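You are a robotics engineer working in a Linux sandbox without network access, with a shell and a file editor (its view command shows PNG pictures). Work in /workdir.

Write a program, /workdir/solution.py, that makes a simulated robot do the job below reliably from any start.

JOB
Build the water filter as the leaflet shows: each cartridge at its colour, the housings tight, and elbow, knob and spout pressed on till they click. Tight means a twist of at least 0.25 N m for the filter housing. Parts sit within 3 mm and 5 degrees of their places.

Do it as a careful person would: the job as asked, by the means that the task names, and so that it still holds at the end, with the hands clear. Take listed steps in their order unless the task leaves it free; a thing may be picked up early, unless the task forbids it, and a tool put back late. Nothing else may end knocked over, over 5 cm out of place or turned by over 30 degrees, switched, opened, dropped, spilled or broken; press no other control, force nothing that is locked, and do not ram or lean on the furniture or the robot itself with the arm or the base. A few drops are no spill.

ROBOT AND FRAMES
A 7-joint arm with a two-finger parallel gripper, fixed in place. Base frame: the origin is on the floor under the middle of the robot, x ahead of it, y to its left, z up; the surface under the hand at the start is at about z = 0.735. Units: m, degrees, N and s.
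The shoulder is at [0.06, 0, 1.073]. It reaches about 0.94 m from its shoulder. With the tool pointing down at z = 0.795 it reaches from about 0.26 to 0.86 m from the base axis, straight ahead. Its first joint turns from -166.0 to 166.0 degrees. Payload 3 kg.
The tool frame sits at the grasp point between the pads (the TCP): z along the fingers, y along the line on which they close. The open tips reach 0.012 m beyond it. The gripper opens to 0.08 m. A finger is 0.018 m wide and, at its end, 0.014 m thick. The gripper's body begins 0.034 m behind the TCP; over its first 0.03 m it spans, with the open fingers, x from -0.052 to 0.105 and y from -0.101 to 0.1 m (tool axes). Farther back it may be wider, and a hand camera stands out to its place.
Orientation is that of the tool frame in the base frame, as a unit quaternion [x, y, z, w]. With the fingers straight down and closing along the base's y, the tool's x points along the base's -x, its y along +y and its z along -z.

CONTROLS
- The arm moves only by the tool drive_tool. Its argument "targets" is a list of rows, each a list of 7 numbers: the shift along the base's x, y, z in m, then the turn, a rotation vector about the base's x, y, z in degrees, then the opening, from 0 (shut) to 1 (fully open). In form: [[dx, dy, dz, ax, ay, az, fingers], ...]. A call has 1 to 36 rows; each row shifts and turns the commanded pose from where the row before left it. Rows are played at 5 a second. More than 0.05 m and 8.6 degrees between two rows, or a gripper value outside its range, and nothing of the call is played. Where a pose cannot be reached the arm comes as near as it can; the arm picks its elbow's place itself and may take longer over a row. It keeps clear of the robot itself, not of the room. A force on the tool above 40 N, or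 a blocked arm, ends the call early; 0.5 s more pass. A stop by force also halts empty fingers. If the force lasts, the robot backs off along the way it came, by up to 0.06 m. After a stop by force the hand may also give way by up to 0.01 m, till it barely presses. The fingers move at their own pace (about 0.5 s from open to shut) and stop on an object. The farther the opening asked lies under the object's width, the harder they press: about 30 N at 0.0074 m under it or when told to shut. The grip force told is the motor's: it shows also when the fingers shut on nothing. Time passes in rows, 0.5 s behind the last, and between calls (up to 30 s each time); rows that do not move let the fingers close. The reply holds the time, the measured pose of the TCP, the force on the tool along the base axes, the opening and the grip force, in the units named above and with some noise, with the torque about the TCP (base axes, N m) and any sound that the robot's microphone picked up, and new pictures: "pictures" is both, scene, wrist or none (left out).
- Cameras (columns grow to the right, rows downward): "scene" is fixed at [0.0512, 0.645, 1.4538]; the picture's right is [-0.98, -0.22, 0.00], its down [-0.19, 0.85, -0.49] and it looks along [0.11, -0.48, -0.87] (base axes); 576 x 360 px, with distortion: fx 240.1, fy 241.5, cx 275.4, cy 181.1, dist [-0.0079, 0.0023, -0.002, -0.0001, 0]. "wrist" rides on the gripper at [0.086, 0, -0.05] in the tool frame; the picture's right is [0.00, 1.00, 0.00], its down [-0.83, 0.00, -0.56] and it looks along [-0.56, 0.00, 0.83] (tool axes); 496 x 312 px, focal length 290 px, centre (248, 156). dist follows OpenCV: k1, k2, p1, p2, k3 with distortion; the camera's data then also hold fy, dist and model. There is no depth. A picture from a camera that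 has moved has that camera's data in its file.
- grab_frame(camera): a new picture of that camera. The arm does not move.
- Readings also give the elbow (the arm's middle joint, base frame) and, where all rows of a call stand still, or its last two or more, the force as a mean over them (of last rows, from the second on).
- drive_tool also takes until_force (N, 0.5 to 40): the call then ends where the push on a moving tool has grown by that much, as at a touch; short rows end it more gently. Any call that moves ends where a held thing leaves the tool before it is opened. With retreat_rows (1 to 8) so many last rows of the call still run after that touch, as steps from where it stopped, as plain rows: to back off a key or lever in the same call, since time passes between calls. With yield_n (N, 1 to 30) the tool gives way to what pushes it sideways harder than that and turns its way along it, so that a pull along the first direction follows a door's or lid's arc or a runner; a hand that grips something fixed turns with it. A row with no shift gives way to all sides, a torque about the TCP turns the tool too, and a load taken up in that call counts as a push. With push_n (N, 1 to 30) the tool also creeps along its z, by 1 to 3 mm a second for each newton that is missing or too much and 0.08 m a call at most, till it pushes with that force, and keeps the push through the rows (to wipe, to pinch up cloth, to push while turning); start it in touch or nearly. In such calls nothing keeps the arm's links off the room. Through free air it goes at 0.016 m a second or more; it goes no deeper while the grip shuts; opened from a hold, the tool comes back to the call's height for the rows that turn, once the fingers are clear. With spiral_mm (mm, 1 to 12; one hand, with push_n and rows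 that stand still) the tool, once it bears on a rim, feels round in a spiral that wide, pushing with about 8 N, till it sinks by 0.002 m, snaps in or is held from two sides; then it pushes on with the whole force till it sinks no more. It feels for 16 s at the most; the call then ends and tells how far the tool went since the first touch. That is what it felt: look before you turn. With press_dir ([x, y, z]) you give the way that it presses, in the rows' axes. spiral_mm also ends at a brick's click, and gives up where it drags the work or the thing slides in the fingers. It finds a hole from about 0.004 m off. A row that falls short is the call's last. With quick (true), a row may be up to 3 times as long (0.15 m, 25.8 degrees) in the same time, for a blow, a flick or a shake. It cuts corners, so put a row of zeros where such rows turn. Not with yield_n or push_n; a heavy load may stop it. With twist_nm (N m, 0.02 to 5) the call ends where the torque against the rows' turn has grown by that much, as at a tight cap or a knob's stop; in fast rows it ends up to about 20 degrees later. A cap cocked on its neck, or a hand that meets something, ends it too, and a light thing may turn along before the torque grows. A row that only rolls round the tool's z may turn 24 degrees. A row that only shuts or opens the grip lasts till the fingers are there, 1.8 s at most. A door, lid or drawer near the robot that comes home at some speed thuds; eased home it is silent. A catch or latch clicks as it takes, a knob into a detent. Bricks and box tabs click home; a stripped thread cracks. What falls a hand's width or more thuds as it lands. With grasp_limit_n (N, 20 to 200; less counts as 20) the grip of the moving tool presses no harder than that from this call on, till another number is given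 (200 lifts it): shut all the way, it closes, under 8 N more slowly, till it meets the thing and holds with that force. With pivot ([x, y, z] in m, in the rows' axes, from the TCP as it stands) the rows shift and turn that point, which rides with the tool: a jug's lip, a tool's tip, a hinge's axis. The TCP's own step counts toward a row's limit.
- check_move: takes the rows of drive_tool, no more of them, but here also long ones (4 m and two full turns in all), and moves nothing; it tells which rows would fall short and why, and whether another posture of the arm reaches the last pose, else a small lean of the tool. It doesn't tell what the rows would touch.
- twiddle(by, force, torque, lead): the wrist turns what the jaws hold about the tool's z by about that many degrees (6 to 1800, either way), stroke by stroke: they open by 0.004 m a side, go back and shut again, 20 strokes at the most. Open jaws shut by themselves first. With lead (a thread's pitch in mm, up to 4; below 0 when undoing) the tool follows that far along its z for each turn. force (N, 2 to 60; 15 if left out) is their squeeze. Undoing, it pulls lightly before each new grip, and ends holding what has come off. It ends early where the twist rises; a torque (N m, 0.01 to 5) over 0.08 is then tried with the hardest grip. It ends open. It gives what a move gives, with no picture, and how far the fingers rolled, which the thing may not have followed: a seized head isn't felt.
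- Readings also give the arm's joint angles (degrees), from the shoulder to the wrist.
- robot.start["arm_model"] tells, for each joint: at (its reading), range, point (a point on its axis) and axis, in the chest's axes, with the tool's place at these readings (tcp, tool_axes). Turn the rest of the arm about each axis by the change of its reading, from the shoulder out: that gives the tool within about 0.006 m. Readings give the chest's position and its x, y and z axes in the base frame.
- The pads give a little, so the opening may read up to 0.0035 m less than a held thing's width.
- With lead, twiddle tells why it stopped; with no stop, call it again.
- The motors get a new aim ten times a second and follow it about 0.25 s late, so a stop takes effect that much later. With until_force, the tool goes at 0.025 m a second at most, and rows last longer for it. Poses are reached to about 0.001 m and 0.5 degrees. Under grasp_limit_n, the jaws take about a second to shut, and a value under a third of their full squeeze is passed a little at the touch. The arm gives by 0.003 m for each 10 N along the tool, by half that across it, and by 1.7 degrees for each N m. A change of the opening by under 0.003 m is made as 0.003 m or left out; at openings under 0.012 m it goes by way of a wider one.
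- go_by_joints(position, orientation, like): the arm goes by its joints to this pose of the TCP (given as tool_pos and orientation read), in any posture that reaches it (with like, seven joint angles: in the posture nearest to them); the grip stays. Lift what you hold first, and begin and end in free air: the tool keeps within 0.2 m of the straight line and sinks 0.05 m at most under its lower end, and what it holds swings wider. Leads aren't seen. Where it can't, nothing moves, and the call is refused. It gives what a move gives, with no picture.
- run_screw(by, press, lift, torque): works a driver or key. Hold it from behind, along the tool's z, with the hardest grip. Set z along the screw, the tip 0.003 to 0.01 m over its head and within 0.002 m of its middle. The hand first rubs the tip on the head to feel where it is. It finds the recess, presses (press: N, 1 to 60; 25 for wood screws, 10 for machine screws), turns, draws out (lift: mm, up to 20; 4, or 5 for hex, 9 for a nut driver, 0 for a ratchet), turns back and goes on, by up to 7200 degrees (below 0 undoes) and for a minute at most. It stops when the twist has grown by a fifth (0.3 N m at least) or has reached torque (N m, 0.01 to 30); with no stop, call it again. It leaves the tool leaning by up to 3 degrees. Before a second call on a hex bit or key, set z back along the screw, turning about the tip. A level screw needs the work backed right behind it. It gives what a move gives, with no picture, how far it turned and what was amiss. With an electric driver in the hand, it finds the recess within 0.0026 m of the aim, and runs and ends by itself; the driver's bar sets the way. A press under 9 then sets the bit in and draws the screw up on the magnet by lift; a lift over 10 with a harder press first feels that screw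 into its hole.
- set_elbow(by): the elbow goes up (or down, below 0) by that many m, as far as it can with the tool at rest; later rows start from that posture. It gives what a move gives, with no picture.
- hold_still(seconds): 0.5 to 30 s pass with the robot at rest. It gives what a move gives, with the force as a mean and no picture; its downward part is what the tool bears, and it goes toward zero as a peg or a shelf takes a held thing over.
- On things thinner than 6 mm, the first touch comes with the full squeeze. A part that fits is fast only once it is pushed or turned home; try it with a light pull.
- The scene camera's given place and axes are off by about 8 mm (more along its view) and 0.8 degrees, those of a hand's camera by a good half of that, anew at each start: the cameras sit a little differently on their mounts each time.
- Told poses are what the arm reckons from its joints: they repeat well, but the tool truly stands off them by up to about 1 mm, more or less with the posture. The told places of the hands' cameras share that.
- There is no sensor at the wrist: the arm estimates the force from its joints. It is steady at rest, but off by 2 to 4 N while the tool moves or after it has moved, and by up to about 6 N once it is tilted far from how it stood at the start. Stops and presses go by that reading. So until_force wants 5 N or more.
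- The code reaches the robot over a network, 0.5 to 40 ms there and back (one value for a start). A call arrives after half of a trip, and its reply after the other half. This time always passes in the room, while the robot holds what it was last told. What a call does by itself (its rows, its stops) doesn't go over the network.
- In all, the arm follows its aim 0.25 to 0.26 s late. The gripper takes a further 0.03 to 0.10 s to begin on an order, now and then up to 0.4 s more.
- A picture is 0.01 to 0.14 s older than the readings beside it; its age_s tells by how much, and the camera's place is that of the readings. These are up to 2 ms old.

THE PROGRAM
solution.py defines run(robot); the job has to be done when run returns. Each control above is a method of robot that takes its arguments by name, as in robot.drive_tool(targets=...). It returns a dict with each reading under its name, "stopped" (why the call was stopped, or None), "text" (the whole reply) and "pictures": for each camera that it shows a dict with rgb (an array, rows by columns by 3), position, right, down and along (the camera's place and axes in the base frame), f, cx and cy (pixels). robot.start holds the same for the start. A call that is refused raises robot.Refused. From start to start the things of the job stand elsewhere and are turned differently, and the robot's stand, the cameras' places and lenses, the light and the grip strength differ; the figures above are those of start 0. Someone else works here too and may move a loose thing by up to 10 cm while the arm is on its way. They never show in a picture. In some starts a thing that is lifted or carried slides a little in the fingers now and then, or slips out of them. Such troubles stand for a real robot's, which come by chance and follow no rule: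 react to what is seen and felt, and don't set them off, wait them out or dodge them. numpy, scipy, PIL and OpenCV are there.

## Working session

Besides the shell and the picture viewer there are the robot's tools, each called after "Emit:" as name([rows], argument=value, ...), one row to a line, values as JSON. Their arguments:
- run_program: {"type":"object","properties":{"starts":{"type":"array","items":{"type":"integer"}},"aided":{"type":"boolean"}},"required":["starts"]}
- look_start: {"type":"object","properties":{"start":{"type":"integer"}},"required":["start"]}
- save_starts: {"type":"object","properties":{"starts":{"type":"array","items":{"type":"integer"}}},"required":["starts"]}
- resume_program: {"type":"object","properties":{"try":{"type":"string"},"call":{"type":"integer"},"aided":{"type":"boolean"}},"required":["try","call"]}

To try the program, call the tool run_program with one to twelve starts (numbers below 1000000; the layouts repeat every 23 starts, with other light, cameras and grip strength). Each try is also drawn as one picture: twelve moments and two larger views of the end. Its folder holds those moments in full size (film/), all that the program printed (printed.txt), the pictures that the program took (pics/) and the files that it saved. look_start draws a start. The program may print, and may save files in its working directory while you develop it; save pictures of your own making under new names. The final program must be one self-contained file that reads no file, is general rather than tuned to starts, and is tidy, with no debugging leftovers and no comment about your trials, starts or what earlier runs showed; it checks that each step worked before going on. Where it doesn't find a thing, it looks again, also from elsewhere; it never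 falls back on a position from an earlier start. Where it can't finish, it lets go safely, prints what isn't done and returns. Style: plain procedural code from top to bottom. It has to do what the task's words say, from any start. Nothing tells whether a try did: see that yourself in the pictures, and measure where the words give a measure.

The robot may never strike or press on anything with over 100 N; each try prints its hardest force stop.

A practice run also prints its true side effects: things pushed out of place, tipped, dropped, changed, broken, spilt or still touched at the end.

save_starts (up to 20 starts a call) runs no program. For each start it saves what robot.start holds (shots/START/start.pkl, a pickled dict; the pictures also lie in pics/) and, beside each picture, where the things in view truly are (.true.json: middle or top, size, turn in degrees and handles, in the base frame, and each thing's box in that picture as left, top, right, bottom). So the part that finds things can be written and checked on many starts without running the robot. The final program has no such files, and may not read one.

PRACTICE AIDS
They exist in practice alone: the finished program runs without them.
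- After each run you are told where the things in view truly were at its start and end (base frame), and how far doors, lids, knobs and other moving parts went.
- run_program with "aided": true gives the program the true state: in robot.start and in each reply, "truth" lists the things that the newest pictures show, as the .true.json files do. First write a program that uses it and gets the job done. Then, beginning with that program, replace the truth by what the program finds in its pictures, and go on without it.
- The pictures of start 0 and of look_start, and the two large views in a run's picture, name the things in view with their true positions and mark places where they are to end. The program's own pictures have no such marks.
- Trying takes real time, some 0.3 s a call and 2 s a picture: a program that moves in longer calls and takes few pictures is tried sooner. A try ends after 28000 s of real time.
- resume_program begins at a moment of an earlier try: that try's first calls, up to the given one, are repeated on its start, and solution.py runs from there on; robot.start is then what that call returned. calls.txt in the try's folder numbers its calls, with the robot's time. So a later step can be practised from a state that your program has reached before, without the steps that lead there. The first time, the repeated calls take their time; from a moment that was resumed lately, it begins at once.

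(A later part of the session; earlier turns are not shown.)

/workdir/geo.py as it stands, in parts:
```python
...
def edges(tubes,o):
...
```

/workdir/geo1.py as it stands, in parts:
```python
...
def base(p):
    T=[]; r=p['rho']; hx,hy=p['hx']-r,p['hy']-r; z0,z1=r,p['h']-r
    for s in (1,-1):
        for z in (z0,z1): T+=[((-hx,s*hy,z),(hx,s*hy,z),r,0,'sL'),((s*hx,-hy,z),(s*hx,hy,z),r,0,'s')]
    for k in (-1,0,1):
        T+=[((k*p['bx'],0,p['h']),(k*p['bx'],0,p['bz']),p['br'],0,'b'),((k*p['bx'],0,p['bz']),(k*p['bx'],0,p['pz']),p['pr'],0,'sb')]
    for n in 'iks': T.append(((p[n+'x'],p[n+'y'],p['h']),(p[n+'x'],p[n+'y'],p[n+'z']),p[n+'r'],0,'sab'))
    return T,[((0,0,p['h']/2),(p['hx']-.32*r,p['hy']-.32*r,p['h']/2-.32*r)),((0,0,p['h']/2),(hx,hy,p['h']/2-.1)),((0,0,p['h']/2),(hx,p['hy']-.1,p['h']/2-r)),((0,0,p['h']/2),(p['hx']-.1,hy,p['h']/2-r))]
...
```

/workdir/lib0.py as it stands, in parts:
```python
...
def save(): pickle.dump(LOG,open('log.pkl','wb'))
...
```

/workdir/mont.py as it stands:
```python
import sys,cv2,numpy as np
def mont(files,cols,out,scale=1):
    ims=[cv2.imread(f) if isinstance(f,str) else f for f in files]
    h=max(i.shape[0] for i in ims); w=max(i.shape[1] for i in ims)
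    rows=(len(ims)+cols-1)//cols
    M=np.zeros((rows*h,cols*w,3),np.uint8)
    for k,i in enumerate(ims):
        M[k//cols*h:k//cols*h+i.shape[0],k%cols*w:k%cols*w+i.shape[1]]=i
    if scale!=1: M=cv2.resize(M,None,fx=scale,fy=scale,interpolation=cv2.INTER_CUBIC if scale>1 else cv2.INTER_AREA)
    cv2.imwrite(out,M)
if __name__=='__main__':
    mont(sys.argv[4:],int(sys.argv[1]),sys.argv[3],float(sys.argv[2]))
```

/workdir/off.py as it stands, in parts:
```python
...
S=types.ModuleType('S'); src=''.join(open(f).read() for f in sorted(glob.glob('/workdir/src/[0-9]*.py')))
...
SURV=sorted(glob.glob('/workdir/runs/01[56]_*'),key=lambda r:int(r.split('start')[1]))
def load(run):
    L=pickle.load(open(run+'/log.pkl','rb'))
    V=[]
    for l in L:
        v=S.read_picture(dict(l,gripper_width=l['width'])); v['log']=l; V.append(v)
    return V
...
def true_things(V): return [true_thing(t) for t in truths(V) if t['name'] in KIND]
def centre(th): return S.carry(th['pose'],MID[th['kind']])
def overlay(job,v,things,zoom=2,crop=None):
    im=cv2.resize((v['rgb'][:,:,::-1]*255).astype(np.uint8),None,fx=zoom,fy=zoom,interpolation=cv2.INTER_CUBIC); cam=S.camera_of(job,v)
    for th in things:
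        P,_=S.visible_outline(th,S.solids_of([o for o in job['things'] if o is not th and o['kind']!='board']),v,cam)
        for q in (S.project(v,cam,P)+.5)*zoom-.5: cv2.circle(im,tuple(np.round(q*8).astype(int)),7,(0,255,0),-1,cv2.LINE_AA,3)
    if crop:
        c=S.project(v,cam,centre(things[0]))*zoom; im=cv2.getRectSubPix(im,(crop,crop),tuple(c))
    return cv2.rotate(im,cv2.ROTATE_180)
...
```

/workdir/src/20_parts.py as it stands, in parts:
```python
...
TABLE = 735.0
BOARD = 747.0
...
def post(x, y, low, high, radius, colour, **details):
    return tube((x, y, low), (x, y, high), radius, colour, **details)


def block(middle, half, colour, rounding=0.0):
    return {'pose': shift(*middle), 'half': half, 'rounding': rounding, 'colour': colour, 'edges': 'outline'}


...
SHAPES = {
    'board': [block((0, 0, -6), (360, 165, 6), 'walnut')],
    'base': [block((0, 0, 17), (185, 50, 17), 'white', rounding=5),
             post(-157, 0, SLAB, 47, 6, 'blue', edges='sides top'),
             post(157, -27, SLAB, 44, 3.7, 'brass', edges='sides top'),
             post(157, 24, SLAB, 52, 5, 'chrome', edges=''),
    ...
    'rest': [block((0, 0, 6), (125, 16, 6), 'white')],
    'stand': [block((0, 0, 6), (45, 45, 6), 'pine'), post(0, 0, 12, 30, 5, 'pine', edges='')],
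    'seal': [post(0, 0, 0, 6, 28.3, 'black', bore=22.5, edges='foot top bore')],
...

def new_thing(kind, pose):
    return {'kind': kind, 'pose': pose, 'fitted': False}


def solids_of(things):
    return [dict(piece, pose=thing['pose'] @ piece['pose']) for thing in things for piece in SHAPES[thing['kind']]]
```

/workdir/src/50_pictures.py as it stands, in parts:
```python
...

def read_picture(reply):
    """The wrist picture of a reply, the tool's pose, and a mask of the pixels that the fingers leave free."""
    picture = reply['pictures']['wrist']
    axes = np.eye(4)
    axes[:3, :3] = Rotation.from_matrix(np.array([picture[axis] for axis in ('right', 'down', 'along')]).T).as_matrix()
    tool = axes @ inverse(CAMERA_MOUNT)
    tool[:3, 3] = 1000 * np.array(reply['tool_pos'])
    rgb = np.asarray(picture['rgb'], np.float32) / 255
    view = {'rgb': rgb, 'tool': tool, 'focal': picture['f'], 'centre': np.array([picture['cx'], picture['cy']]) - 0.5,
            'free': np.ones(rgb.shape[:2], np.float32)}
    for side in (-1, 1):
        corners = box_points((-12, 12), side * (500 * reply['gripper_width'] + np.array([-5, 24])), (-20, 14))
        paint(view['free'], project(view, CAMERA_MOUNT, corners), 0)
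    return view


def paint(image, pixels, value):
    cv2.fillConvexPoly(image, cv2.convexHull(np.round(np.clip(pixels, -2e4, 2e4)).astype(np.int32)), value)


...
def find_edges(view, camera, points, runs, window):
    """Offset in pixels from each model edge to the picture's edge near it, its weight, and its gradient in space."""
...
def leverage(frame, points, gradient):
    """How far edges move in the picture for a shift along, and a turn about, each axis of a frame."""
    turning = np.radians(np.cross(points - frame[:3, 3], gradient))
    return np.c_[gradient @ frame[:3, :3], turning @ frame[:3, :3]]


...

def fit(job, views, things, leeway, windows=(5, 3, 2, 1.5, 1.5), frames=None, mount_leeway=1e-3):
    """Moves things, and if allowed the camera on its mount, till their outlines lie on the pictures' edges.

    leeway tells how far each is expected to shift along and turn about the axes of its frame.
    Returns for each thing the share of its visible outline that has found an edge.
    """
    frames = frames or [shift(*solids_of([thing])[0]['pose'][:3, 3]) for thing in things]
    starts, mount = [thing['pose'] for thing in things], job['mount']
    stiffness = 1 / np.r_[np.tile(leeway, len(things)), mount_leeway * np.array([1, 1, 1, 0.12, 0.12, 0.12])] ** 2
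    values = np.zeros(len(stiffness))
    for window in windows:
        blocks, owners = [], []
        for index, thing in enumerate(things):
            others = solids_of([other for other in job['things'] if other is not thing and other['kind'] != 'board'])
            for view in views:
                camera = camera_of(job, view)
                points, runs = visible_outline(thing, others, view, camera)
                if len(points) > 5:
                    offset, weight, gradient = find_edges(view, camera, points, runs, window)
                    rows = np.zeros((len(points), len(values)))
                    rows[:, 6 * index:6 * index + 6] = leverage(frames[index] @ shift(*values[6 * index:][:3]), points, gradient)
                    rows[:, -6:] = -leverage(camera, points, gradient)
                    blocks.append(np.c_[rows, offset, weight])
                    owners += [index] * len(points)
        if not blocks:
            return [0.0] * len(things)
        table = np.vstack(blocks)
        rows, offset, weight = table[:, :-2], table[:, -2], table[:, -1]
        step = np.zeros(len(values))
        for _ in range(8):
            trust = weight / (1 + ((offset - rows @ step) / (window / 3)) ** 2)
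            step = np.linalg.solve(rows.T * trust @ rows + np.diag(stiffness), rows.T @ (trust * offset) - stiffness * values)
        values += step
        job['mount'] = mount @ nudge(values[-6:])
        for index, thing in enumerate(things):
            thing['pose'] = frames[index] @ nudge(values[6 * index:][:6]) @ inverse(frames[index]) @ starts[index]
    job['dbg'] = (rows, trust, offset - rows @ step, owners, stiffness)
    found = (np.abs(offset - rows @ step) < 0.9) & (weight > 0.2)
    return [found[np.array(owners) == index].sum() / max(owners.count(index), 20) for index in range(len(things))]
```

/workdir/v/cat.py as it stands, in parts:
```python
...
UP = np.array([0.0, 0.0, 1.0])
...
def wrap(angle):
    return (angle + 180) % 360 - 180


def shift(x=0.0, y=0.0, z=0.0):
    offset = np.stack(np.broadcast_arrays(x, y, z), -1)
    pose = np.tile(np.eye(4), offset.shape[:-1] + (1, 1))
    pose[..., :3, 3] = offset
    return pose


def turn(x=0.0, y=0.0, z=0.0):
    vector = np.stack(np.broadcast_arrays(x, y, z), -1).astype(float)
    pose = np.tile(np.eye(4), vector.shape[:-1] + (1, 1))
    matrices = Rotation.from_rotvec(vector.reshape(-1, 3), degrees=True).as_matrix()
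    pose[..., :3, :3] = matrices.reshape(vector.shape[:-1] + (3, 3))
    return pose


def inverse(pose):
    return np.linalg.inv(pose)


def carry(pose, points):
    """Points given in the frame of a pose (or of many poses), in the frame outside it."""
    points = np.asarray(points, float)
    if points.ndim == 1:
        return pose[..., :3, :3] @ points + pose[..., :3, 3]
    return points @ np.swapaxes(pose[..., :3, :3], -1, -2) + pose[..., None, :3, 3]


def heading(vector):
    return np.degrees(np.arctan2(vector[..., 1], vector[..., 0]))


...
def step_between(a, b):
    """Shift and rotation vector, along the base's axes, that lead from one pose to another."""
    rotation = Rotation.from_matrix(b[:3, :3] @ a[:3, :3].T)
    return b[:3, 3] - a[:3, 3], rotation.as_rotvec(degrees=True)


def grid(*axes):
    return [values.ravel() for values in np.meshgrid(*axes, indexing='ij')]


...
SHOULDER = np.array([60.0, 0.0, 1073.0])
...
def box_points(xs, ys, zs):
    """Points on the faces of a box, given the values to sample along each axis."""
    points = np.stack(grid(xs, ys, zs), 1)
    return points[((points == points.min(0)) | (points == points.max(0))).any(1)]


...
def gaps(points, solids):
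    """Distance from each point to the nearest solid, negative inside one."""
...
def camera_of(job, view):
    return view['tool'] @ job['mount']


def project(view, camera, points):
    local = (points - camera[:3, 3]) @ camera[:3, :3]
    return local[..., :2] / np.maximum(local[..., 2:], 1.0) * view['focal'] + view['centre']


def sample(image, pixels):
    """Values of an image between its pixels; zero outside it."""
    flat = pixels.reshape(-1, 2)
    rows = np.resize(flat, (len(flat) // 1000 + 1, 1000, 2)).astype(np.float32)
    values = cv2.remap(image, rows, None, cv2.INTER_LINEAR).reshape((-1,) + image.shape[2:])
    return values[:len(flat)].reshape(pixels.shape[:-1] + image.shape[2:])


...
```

View /workdir/v/a.png

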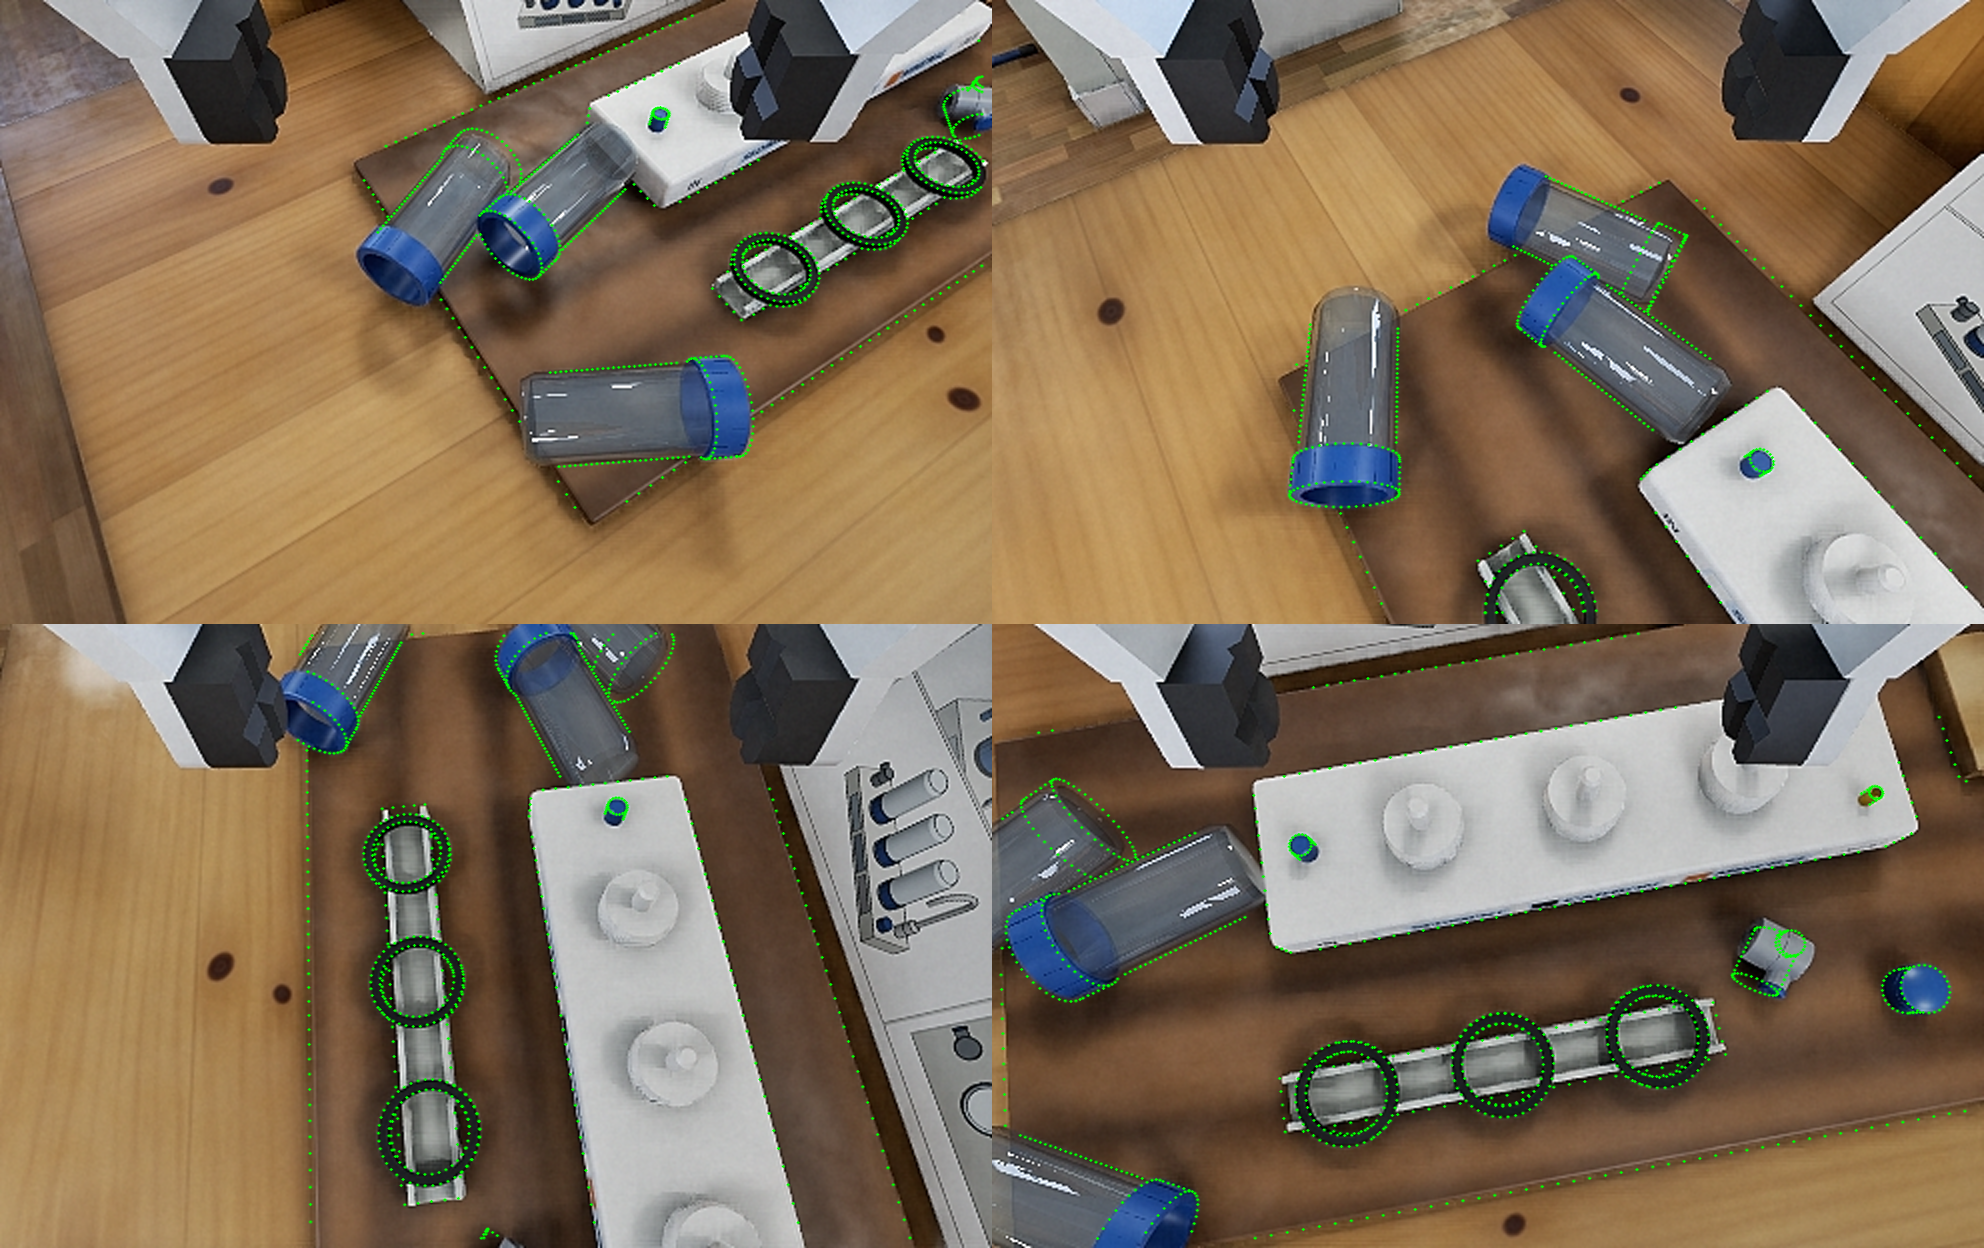

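```bash
cd /workdir; cat > t1.py <<'E'
from off import *
ims=[]; acc=[]
for run in SURV:
    V=load(run); M=np.load(run+'/mount.npy'); g=np.median([v['rgb'] for v in V],0).astype(np.float32)
    z,y=np.meshgrid(np.arange(-12,16,.1),np.arange(-65,65.01,.1),indexing='ij')
    im=S.sample(g,S.project(V[0],M,np.stack([9+0*y,y,z],-1))); acc.append(im)
    gr=im.mean(2); out=[]
    for sg in(-1,1):
        # white/black boundary at z=3 and z=-3, tip edge at y=47
        for zz in (4,-3):
            row=gr[int((zz+12)*10)-3:int((zz+12)*10)+4].mean(0); ys=y[0]; d=np.gradient(cv2.GaussianBlur(row[None],(0,0),2)[0])*sg*(np.abs(ys*sg-51)<6); k=np.argmax(d); out.append(abs(ys[k]))
        col=im[:,np.abs(y[0]*sg-46)<2].mean(1); d=np.linalg.norm(np.gradient(cv2.GaussianBlur(col[None],(0,0),2)[0],axis=0),axis=1)*(z[:,0]>4); out.append(z[np.argmax(d),0])
    print(run[-7:],np.array(out),V[0]['log']['width'])
A=(np.mean(acc,0)*255).astype(np.uint8)[:,:,::-1].copy()
for yy in range(-60,61,5): cv2.line(A,((yy+65)*10,0),((yy+65)*10,279),(0,255,0) if yy%10==0 else (0,100,0),1)
for zz in range(-10,16,5): cv2.line(A,(0,(zz+12)*10),(1300,(zz+12)*10),(0,255,0) if zz==0 else (0,100,0),1)
cv2.imwrite('v/a.png',A)
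E
python3 t1.py
cat > t2.py <<'E'
from off import *
import collections
for run in SURV:
    V=load(run); job={'mount':np.load(run+'/mount.npy'),'things':true_things(V)}
    C=collections.defaultdict(list); board=[t for t in job['things'] if t['kind']=='board'][0]
    for v in V:
        cam=S.camera_of(job,v); ref=np.median(v['rgb'].max(2))
        for t in job['things']:
            lying=t['pose'][2,2]<.5
            P={'board':[[x,y,0] for x in range(-200,200,40) for y in(-140,-20,120)],'base':[[x,y,34] for x in range(-170,171,20) for y in(-38,38)],'seal':[[25.5*np.cos(a),25.5*np.sin(a),5] for a in range(12)],'housing':[[0,0,z] for z in (50,60,70)],'elbow':[[0,0,z] for z in (12,16,20)],'knob':[[0,0,10]],'stand':[[x,y,12] for x in(-30,30) for y in(-30,30)],'rest':[[x,0,6] for x in(-88,-44,0,44,88)],'spout':[[0,0,z] for z in range(10,130,10)]}.get(t['kind'],[[0,0,z] for z in (40,45,50,55)])
            L=[(t['kind'],P)]
            if t['kind']=='board': L.append(('pine',[[x,y,-12] for x in range(-400,400,40) for y in(-220,-300)]))
            for k,P in L:
                px=S.project(v,cam,S.carry(t['pose'],P)); ok=S.sample(v['free'],px)>.99
                C[k]+=list(S.sample(v['rgb'],px)[ok])
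    w=np.median(C['base'],0); print(run[-7:],'white',w,end=' ')
    for k in ('board','pine','stand','seal','carbon','sediment','rest','mineral','knob','housing','elbow','spout'):
        c=np.array(C[k])/w*w.mean()+.03; wa=np.log(c[:,0]/c[:,2]); b=c.mean(1)
        print(k[:4],'%.1f/%.1f'%tuple(np.percentile(wa,[10,90])),'%.0f/%.0f'%tuple(np.percentile(b,[10,90])*100),end='|')
    print()
E
python3 t2.py
```

```text
_start0 [49.3 49.4  8.4 48.6 48.6  8.3] 0.08
_start1 [49.1 49.2  9.8 49.2 49.3  9.9] 0.0801
_start2 [48.9 48.9  8.5 49.6 49.6  8.8] 0.08
_start3 [49.2 49.3  8.8 49.  49.   8.7] 0.08
_start4 [49.1 49.   9.3 49.1 49.2  9.2] 0.08
_start9 [48.6 48.6  8.6 49.3 49.3  8.6] 0.08
start10 [49.2 49.3  9.5 48.8 48.9  9.5] 0.0799
start11 [48.7 48.8  8.9 49.7 49.7  8.9] 0.0802
start13 [48.9 48.8  9.  49.6 49.7  9.3] 0.08
start14 [49.4 49.4  8.8 48.8 48.8  8.7] 0.0799
start15 [48.9 49.   8.8 49.4 49.5  8.9] 0.0801
start18 [49.1 49.2  9.1 49.1 49.2  9.3] 0.08
start20 [50.1 50.1  9.8 48.5 48.6  9.6] 0.0799
_start0 white [0.77 0.78 0.77] boar 0.1/0.8 18/55|pine 0.6/0.8 46/55|stan 0.2/0.5 57/75|seal -0.1/0.1 13/18|carb -0.1/0.0 6/14|sedi 0.0/0.1 52/74|rest -0.0/0.0 61/68|mine 1.2/1.7 34/51|knob -1.3/-1.2 39/43|hous -0.5/-0.0 25/37|elbo -0.1/-0.1 29/68|spou 0.0/1.1 18/59|
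_start1 white [0.77 0.79 0.8 ] boar 0.2/0.8 21/40|pine 0.6/0.8 46/64|stan 0.3/0.6 65/78|seal -0.1/0.2 12/16|carb 0.0/0.2 8/29|sedi 0.0/0.2 65/103|rest -0.0/0.0 58/65|mine -0.0/1.9 5/72|knob -1.2/-1.0 40/48|hous -0.4/-0.0 20/42|elbo -0.1/-0.0 44/66|spou 0.0/1.3 20/65|
_start2 white [0.86 0.86 0.86] boar 0.1/0.7 28/59|pine 0.4/0.7 56/69|stan 0.2/0.5 62/77|seal -0.2/-0.1 16/21|carb -0.2/-0.0 9/27|sedi 0.0/0.1 60/98|rest -0.0/-0.0 67/76|mine 1.0/1.9 34/64|knob -1.2/-1.2 47/53|hous -0.3/0.0 36/53|elbo -0.1/-0.1 55/80|spou 0.0/1.1 22/63|
_start3 white [0.88 0.88 0.89] boar 0.2/0.7 24/48|pine 0.4/0.7 54/73|stan 0.2/0.5 71/86|seal -0.1/0.0 15/20|carb -0.1/0.0 9/17|sedi 0.0/0.1 65/85|rest -0.0/-0.0 71/79|mine -0.1/1.8 15/52|knob -1.2/-1.2 44/52|hous -0.2/-0.0 39/47|elbo -0.1/-0.1 43/79|spou 0.1/1.0 22/65|
_start4 white [0.8  0.83 0.87] boar 0.1/0.7 22/50|pine 0.6/0.7 52/62|stan 0.3/0.6 55/74|seal -0.3/-0.1 13/17|carb -0.2/-0.1 10/20|sedi 0.0/0.1 72/97|rest -0.1/-0.0 58/65|mine 1.1/1.7 32/62|knob -1.4/-1.3 41/46|hous -0.2/0.0 42/50|elbo -0.1/-0.1 43/73|spou 0.1/0.9 18/52|
_start9 white [0.8  0.82 0.84] boar 0.1/0.7 20/45|pine 0.5/0.8 43/61|stan 0.2/0.6 61/75|seal -0.2/-0.0 13/18|carb -0.1/-0.0 12/21|sedi 0.0/0.0 88/92|rest -0.0/-0.0 60/70|mine 1.1/1.3 52/60|knob -1.3/-1.2 41/45|hous -0.4/0.1 26/45|elbo -0.1/-0.1 31/71|spou 0.0/1.2 20/48|
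start10 white [0.84 0.87 0.88] boar -0.0/0.6 36/83|pine 0.5/0.8 48/65|stan 0.2/0.5 65/80|seal -0.2/0.0 15/20|carb -0.2/-0.1 13/26|sedi 0.0/0.0 98/101|rest -0.0/-0.0 63/70|mine 1.0/1.9 27/68|knob -1.3/-1.2 42/52|hous -0.3/-0.0 37/57|elbo -0.2/-0.1 58/80|spou -0.0/0.8 27/63|
start11 white [0.85 0.78 0.72] boar -0.0/0.8 29/83|pine 0.6/0.9 44/59|stan 0.3/0.7 52/66|seal -0.0/0.1 11/15|carb 0.1/0.2 8/27|sedi -0.0/0.1 55/93|rest -0.0/0.0 46/58|mine 0.0/2.2 3/41|knob -1.3/-0.7 28/45|hous -0.1/0.1 29/52|elbo -0.0/0.0 43/70|spou 0.2/1.4 15/46|
start13 white [0.9  0.91 0.9 ] boar 0.0/0.8 30/83|pine 0.5/0.7 61/78|stan 0.2/0.5 71/87|seal -0.1/0.1 18/23|carb 0.1/0.2 12/33|sedi 0.0/0.0 93/100|rest 0.0/0.0 64/73|mine 0.8/1.2 62/74|knob -1.0/-1.0 54/62|hous -0.0/0.0 58/77|elbo -0.0/0.1 71/88|spou 0.0/1.1 29/83|
start14 white [0.86 0.85 0.85] boar 0.1/0.7 27/70|pine 0.4/0.6 57/70|stan 0.2/0.4 66/80|seal -0.1/-0.1 18/22|carb -0.1/-0.0 11/20|sedi 0.0/0.1 68/85|rest -0.0/0.0 68/77|mine 1.1/1.8 31/54|knob -1.1/-1.1 47/50|hous -0.4/0.1 31/58|elbo -0.1/0.0 39/79|spou 0.0/1.3 18/60|
start15 white [0.92 0.9  0.88] boar 0.1/0.8 20/74|pine 0.6/0.8 49/64|stan 0.3/0.6 61/81|seal -0.1/0.0 12/17|carb -0.2/0.0 11/16|sedi -0.0/0.2 61/82|rest -0.0/0.0 61/78|mine 1.3/2.0 28/49|knob -1.3/-1.3 40/48|hous -0.2/0.1 36/47|elbo -0.2/-0.1 33/69|spou 0.0/1.1 21/57|
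start18 white [0.9  0.88 0.89] boar -0.0/0.7 31/91|pine 0.6/0.8 46/63|stan 0.2/0.6 60/82|seal -0.1/0.0 15/19|carb -0.0/0.1 11/19|sedi 0.0/0.1 74/86|rest -0.0/-0.0 64/76|mine 1.4/1.9 34/53|knob -1.3/-1.2 43/47|hous -0.3/0.1 29/49|elbo -0.1/-0.1 34/77|spou 0.0/1.1 19/64|
start20 white [0.8 0.8 0.8] boar 0.2/0.7 21/48|pine 0.5/0.8 50/61|stan 0.3/0.5 58/73|seal -0.1/-0.0 14/18|carb -0.1/0.0 9/18|sedi 0.0/0.1 64/86|rest -0.0/0.0 59/68|mine 1.2/1.8 27/52|knob -1.3/-1.2 41/46|hous -0.2/-0.1 42/48|elbo -0.2/-0.1 36/69|spou 0.0/1.2 17/53|
```

View /workdir/v/a.png

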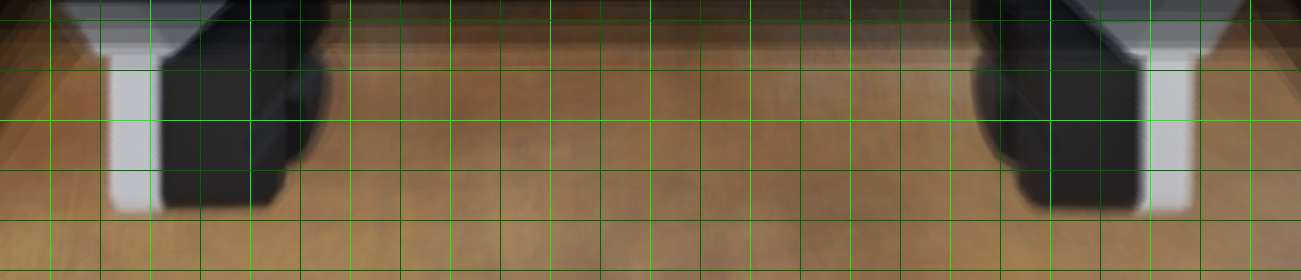

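```bash
cd /workdir; python3 - <<'E'
s=open('src/50_pictures.py').read()
s=s.replace("""        if not blocks:
            return [0.0] * len(things)
""","""        if not blocks:
            return [0.0] * len(things)
        if fingers is not None and window <= 5:
            offset, weight, gradient = find_edges(fingers, job['mount'], *FINGER_EDGES, window)
            blocks.append(np.c_[np.zeros((len(offset), len(values) - 6)), -leverage(job['mount'], FINGER_EDGES[0], gradient),
                                offset, 4 * weight])
            owners += [-1] * len(offset)
""")
s=s.replace("frames=None, mount_leeway=1e-3):","frames=None, fingers=None):")
s=s.replace("""    stiffness = 1 / np.r_[np.tile(leeway, len(things)), mount_leeway * np.array([1, 1, 1, 0.12, 0.12, 0.12])] ** 2
""","""    mount_leeway = [1e-4] * 6 if fingers is None else [5, 5, 5, 0.6, 0.6, 0.6]
    stiffness = 1 / np.r_[np.tile(leeway, len(things)), mount_leeway] ** 2
""")
s=s.replace('''    """Moves things, and if allowed the camera on its mount, till their outlines lie on the pictures' edges.

    leeway tells how far each is expected to shift along and turn about the axes of its frame.
''','''    """Moves things till their outlines lie on the pictures' edges.

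    leeway tells how far each is expected to shift along and turn about the axes of its frame.
    Given a picture of the open fingers, it also moves the camera on its mount.
''')
s=s.replace("""def read_picture(reply):""","""FINGER_EDGES = np.array([[(9, side * 49.1, z), (0, 0, 1)] for side in (-1, 1) for z in range(-4, 8)] +
                        [[(9, side * y, 9), (0, 1, 0)] for side in (-1, 1) for y in np.arange(41, 47, 0.5)],
                        float).transpose(1, 0, 2)


def read_picture(reply):""")
open('src/50_pictures.py','w').write(s)
s=open('src/20_parts.py').read()
s=s.replace("""    'base': [""","""    'leaflet': [dict(block((0, 0, 0), (215, 5, 156), 'print'), pose=shift(0, 252, 120) @ turn(x=-30))],
    'base': [""")
s=s.replace("post(0, 0, 12, 30, 5, 'pine', edges='')","post(0, 0, 12, 31, 4, 'pine', edges='')")
open('src/20_parts.py','w').write(s)
E
cat > src/60_finding.py <<'E'
# ---------------------------------------------------------------------------- finding things


def ramp(values, zero, one):
    return np.clip((values - zero) / (one - zero), 0, 1).astype(np.float32)


def measure_light(job, views):
    """Takes the colour of white and the warmth of the wood from the pictures."""
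    pixels = np.vstack([view['rgb'][::3, ::3][view['free'][::3, ::3] > 0] for view in views])
    darkest = pixels.min(1)
    white = np.median(pixels[darkest >= np.percentile(darkest, 95)], 0)
    job['balance'] = (white.mean() / white).astype(np.float32)
    pixels = pixels * job['balance'] + 0.03
    warmth = np.log(pixels[:, 0] / pixels[:, 2])
    job['warmth'] = np.median(warmth[warmth > 0.3])


def colour_maps(job, view):
    """For each colour, how well each pixel of a picture matches it."""
    if 'colours' not in view:
        red, green, blue = cv2.split(cv2.GaussianBlur(view['rgb'], (0, 0), 0.7) * job['balance'] + np.float32(0.03))
        warmth, light = np.log(red / blue) / job['warmth'], (red + green + blue) / 3
        yellow = (green - blue) / np.maximum(red - blue, 0.02)
        neutral = ramp(warmth, 0.5, 0.25) * ramp(warmth, -0.9, -0.55)
        wood = ramp(warmth, 0.15, 0.35)
        busy = np.hypot(*[cv2.Sobel(np.log(light), cv2.CV_32F, k, 1 - k) / 8 for k in (0, 1)])
        view['colours'] = {
            'white': neutral * ramp(light, 0.35, 0.55), 'grey': neutral * ramp(light, 0.18, 0.3),
            'black': ramp(warmth, 0.7, 0.4) * ramp(warmth, -1.2, -0.8) * ramp(light, 0.38, 0.26),
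            'clear': ramp(warmth, 0.5, 0.25), 'blue': ramp(warmth, -0.45, -0.9),
            'orange': ramp(warmth, 1.3, 1.6) * ramp(red - blue, 0.2, 0.35),
            'pine': wood * ramp(yellow, 0.45, 0.53), 'walnut': wood * ramp(yellow, 0.53, 0.45),
            'chrome': ramp(cv2.GaussianBlur(busy, (0, 0), 1.2), 0.025, 0.09)}
    return view['colours']


def unexplained(job, view, known):
    """Mask of the pixels that neither the fingers nor the known things account for."""
    camera, mask = camera_of(job, view), view['free'].copy()
    for solid in solids_of([thing for thing in known if thing['kind'] != 'board']):
        half = np.array(solid['half']) + 3
        if len(half) == 3:
            corners = box_points(*[(-h, h) for h in half])
        else:
            angle, height = grid(np.radians(np.arange(0, 360, 30)), (-half[1], half[1]))
            corners = np.c_[half[0] * np.cos(angle), half[0] * np.sin(angle), height]
        corners = carry(solid['pose'], corners)
        if np.min((corners - camera[:3, 3]) @ camera[:3, 2]) > 5:
            shadow = np.zeros_like(mask)
            paint(shadow, project(view, camera, corners), 1)
            match = colour_maps(job, view).get(solid['colour'], 1)
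            mask *= 1 - shadow * (match if solid['colour'] in ('white', 'black', 'blue', 'orange', 'pine') else 1)
    return mask


def belief(job, views, masks, colour, points):
    """How far the pictures agree that there is this colour at the points."""
    total, seen = 0.1, 0.5
    for view, mask in zip(views, masks):
        pair = sample(cv2.merge([colour_maps(job, view)[colour] * mask, mask]), project(view, camera_of(job, view), points))
        total, seen = total + pair[..., 0], seen + pair[..., 1]
    return total / seen


def skin(piece, swell):
    """Points on the walls of a piece that is taken larger or smaller by swell."""
    if len(piece['half']) == 3:
        x, y, z = piece['half']
        points = box_points(np.linspace(-1, 1, 11) * (x + swell), np.linspace(-1, 1, 5) * (y + swell), (-1, 0, 1))
        return carry(piece['pose'], points[points[:, 2] == 0] + UP * z / 2)
    radius, half = piece['half']
    if piece['bore'] > 0.7 * radius and half < 5:
        rings = [(radius + swell, 0), (piece['bore'] - swell, 0)] if swell > 0 else [((radius + piece['bore']) / 2, 0)]
    else:
        ends = max(half + min(swell, 0), 0)
        rings = [(max(radius + swell, 0), z) for z in np.linspace(-ends, ends, int(half / 12) + 2)]
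        rings += [(radius / 2, side * (half + swell)) for side in (-1, 1) if swell > 0]
    angle = np.linspace(0, 2 * np.pi, 4 + 2 * int(radius / 6), endpoint=False)
    return carry(piece['pose'], np.vstack([np.c_[r * np.cos(angle), r * np.sin(angle), z + 0 * angle] for r, z in rings]))


def probes(kind, margin):
    """For each colour of a thing: points that should show it, and points around it that should not."""
    shape, found = SHAPES[kind], []
    for colour in dict.fromkeys(piece['colour'] for piece in shape):
        pieces = [piece for piece in shape if piece['colour'] == colour]
        if colour != 'brass' and (colour != 'chrome' or kind == 'spout'):
            inner = np.vstack([skin(piece, -0.7 * margin) for piece in pieces])
            outer = np.vstack([skin(piece, margin) for piece in pieces])
            outer = outer[gaps(outer, shape if colour == 'clear' else pieces) > 0.8 * margin]
            found.append((colour, inner, outer, 1.0 if len(inner) > 25 or len(shape) == 1 else 0.4))
    return found


def likeness(job, views, masks, kind, poses, margin, quick=False):
    """How much each pose looks like a thing of this kind, from zero to one."""
    scores, weights = [], []
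    for colour, inner, outer, weight in probes(kind, margin):
        if quick:
            inner, outer = inner[::len(inner) // 5 + 1], outer[::len(outer) // 5 + 1]
        scores.append(belief(job, views, masks, colour, carry(poses, inner)).mean(1) -
                      0.7 * belief(job, views, masks, colour, carry(poses, outer)).mean(1))
        weights.append(weight)
    return np.average(scores, 0, weights)


def ground_height(job, places):
    """Height of what a thing at each of the places would rest on."""
    height = np.full(len(places), TABLE)
    for thing in job['things']:
        if thing['kind'] in ('board', 'rest', 'base', 'stand'):
            slab = solids_of([thing])[0]
            local = (places[:, :2] - slab['pose'][:2, 3]) @ slab['pose'][:2, :2]
            over = (np.abs(local) < slab['half'][:2]).all(1)
            height[over] = np.maximum(height[over], slab['pose'][2, 3] + slab['half'][2])
    return height


def resting_ways(kind):
    """The ways in which a thing can rest, as poses on level ground with its middle over the origin."""
    yaws = turn(z=np.arange(0, 360, 10))
    if kind in ('board', 'base', 'rest', 'stand'):
        return turn(z=np.arange(0, 360, 4))
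    if kind == 'seal':
        return shift(z=[0])
    if kind == 'spout':
        return np.vstack([yaws @ shift(z=9) @ turn(y=90) @ turn(z=spin) @ shift(0, 0, -85) for spin in (0, 180)])
    radius, length = SHAPES[kind][0]['half'][0], LENGTHS[kind]
    lying = shift(z=radius) @ turn(y=90) @ shift(z=-length / 2)
    upright = [shift(), shift(z=length) @ turn(x=180)]
    if kind == 'elbow':
        return np.vstack([yaws @ way for way in upright + [lying @ turn(z=spin) for spin in (-100, 0, 100)]])
    if kind in CARTRIDGES:
        return np.vstack([upright[:1], yaws[:18] @ lying])
    return np.vstack([upright[:1 + (kind == 'knob')], yaws @ lying])


def polish(job, views, masks, kind, pose, margin, spread, pivot):
    """Tries ever smaller changes of a pose and keeps those that look better."""
    random = np.random.default_rng(0)
    for scale in (1, 0.7, 0.5, 0.3):
        changes = np.vstack([np.zeros(6), scale * random.normal(size=(150, 6)) * spread])
        frame = shift(*carry(pose, pivot))
        poses = frame @ shift(*changes[:, :3].T) @ turn(*changes[:, 3:].T) @ inverse(frame) @ pose
        scores = likeness(job, views, masks, kind, poses, margin)
        pose = poses[np.argmax(scores)]
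    return pose, scores.max()


def search(job, views, kind, centre, radius):
    """The likeliest thing of a kind within a radius that isn't known yet, and how likely it is."""
    masks = [unexplained(job, view, job['things']) for view in views]
    margin = {'board': 14, 'base': 12}.get(kind, 5)
    span = np.arange(-radius, radius, 0.8 * margin)
    places = np.stack(grid(centre[0] + span, centre[1] + span, [0]), 1)
    places = places[(np.hypot(*(places - centre)[:, :2].T) < radius) & (np.hypot(*(places - SHOULDER)[:, :2].T) < 1020)]
    places[:, 2] = BOARD if kind in ('board', 'base') else ground_height(job, places)
    if kind != 'board':
        colour = SHAPES[kind][kind == 'housing']['colour']
        core = carry(resting_ways(kind)[-1], skin(SHAPES[kind][0], -5)) if kind == 'seal' else [(0, 0, CORE_HEIGHTS.get(kind, 16))]
        hint = belief(job, views, masks, colour, places[:, None] + core).mean(1)
        places = places[np.argsort(-hint)[:min(max(np.sum(hint > 0.5), 50), 1500)]]
    poses = (shift(*places.T)[:, None] @ resting_ways(kind)).reshape(-1, 4, 4)
    poses = poses[np.argsort(-likeness(job, views, masks, kind, poses, margin, quick=True))[:1500]]
    pose = poses[np.argmax(likeness(job, views, masks, kind, poses, margin))]
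    lying = abs(pose[2, 2]) < 0.7
    spread = [margin / 2, margin / 2, 0, 0, 0, 2] if kind not in LENGTHS else [2, 2, 2, 3, 3, 4] if lying else [2, 2, 0, 0, 0, 4]
    pose, score = polish(job, views, masks, kind, pose, margin, np.array(spread), SHAPES[kind][0]['pose'][:3, 3])
    return new_thing(kind, pose), score


def search_spout(job, views, stand):
    """The spout as it sits on its stand, and how likely it is to be there."""
    masks = [unexplained(job, view, [thing for thing in job['things'] if thing is not stand]) for view in views]
    yaw, lean = grid(np.arange(0, 360, 4), (0, 3, 6))
    poses = stand['pose'] @ shift(z=12.5) @ turn(z=yaw) @ turn(x=lean)
    pose = poses[np.argmax(likeness(job, views, masks, 'spout', poses, 6))]
    pose, score = polish(job, views, masks, 'spout', pose, 6, np.array([0.3, 0.3, 0, 1.2, 1.2, 3]), (0, 0, 10))
    return new_thing('spout', pose), score


E
python3 - <<'E'
s=open('/workdir/src/20_parts.py').read()
s=s.replace("""

def new_thing""","""CARTRIDGES = ('sediment', 'carbon', 'mineral')
LENGTHS = {'seal': 6, 'housing': 121, 'elbow': 31, 'knob': 19, 'spout': 170, **dict.fromkeys(CARTRIDGES, 97.5)}
CORE_HEIGHTS = {'base': 30, 'rest': 6, 'stand': 10, 'housing': 28, 'knob': 10, 'elbow': 13, 'spout': 9}


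def new_thing""")
open('/workdir/src/20_parts.py','w').write(s)
E
cat > t_find.py <<'E'
from off import *
import sys
def err(th,T):
    c=centre(th); t=min([t for t in T if t['kind']==th['kind']],key=lambda t:np.linalg.norm(centre(t)-c)); return c-centre(t),t
def go(run):
    V=load(run); T=true_things(V); job={'mount':S.CAMERA_MOUNT,'things':[]}; t0=time.time()
    S.measure_light(job,V[:3]); base,sc=S.search(job,V[:3],'base',np.array([500,100,0]),700)
    e,t=err(base,T); out=[f"{run[-7:]} w{job['warmth']:.2f} coarse {sc:.2f} {e} {S.wrap(S.heading(base['pose'][:,0])-S.heading(t['pose'][:,0])):.1f}"]
    job['things'].append(base); S.measure_light(job,V)
    fingers=dict(V[0],rgb=np.median([v['rgb'] for v in V],0).astype(np.float32))
    q=S.fit(job,V,[base],[10,10,5,.1,.1,3],(12,9,7,5,3,2,1.5),fingers=fingers)
    out.append(f"base {q[0]:.2f} {err(base,T)[0]} dm {np.r_[S.step_between(np.load(run+'/mount.npy'),job['mount'])]}")
    c=base['pose'][:3,3]
    for kind in ('board','stand','rest','seal','seal','seal','housing','housing','housing','carbon','mineral','sediment','knob','elbow','spout'):
        t1=time.time()
        if kind=='spout': th,sc=S.search_spout(job,V,[t for t in job['things'] if t['kind']=='stand'][0])
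        else: th,sc=S.search(job,V,kind,c,130 if kind=='board' else 620)
        job['things'].append(th); e0=err(th,T)[0]
        lying=abs(th['pose'][2,2])<.7
        q=S.fit(job,V,[th],[4,4,4,4,4,5] if lying or kind=='spout' else [4,4,1,.1,.1,5],(4,3,2,1.5))
        if kind=='board':
            if S.carry(S.inverse(th['pose']),S.SHOULDER)[1]>0: th['pose']=th['pose']@S.turn(z=180)
            job['things'].append(S.new_thing('leaflet',th['pose']))
        e,t=err(th,T); bad=np.linalg.norm(e)>2.2 or sc<.4 or q[0]<.55
        out.append(f"{'**' if bad else ''}{kind[:4]} {sc:.2f} {q[0]:.2f} {np.linalg.norm(e0):.0f}>{np.linalg.norm(e):.1f}"+(f" {e}" if bad else ''))
    print(' | '.join(out),round(time.time()-t0),flush=True)
    pickle.dump(job['things'],open(run+'/things.pkl','wb')); np.save(run+'/mount2.npy',job['mount'])
    return job,V
if __name__=='__main__':
    for run in SURV:
        if len(sys.argv)>1 and run.split('start')[1] not in sys.argv[1:]: continue
        job,V=go(run)
    mont([overlay(job,V[k],job['things']) for k in (2,3,9,11)],2,'v/a.png')
E
python3 t_find.py 0 20
```

```text
_start0 w0.71 coarse 0.57 [12.91  7.02  0.  ] 3.2 | base 0.91 [ 0.04 -0.32  0.25] dm [ 0.24  0.45  0.49  0.05 -0.03  0.  ] | boar 0.75 0.68 1>1.9 | stan 0.63 0.77 6>0.9 | rest 0.62 0.76 1>2.1 | seal 0.89 0.87 2>0.6 | seal 0.86 0.87 2>0.8 | seal 0.87 0.87 2>0.9 | hous 0.54 0.80 4>1.2 | hous 0.48 0.90 1>0.8 | hous 0.45 0.87 4>1.3 | carb 0.55 0.98 1>0.9 | mine 0.58 0.94 3>0.8 | sedi 0.48 0.90 1>0.4 | **knob 0.65 0.52 4>0.9 [ 0.23 -0.86 -0.23] | elbo 0.48 0.89 3>1.0 | spou 0.47 0.78 3>2.1 14
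start20 w0.69 coarse 0.57 [11.96  4.48  0.  ] 4.4 | base 0.89 [1.   1.1  0.31] dm [-0.44  0.99 -0.49  0.13  0.09  0.06] | **boar 0.69 0.78 10>4.7 [ 3.18  1.69 -3.04] | **stan 0.64 0.81 7>2.8 [ 2.42  1.33 -0.35] | **rest 0.57 0.70 4>3.5 [ 1.72  0.51 -3.05] | seal 0.88 0.84 4>1.7 | seal 0.88 0.86 4>1.1 | seal 0.86 0.86 4>1.3 | hous 0.57 0.76 2>0.9 | hous 0.52 0.81 4>2.2 | hous 0.55 0.77 3>2.1 | carb 0.55 0.96 4>0.9 | mine 0.54 0.94 3>1.3 | sedi 0.52 0.95 3>1.3 | **knob 0.65 0.50 3>4.0 [ 2.25  1.84 -2.7 ] | elbo 0.71 0.87 4>1.2 | **spou 0.45 0.73 6>3.5 [ 2.93  1.04 -1.6 ] 13
```

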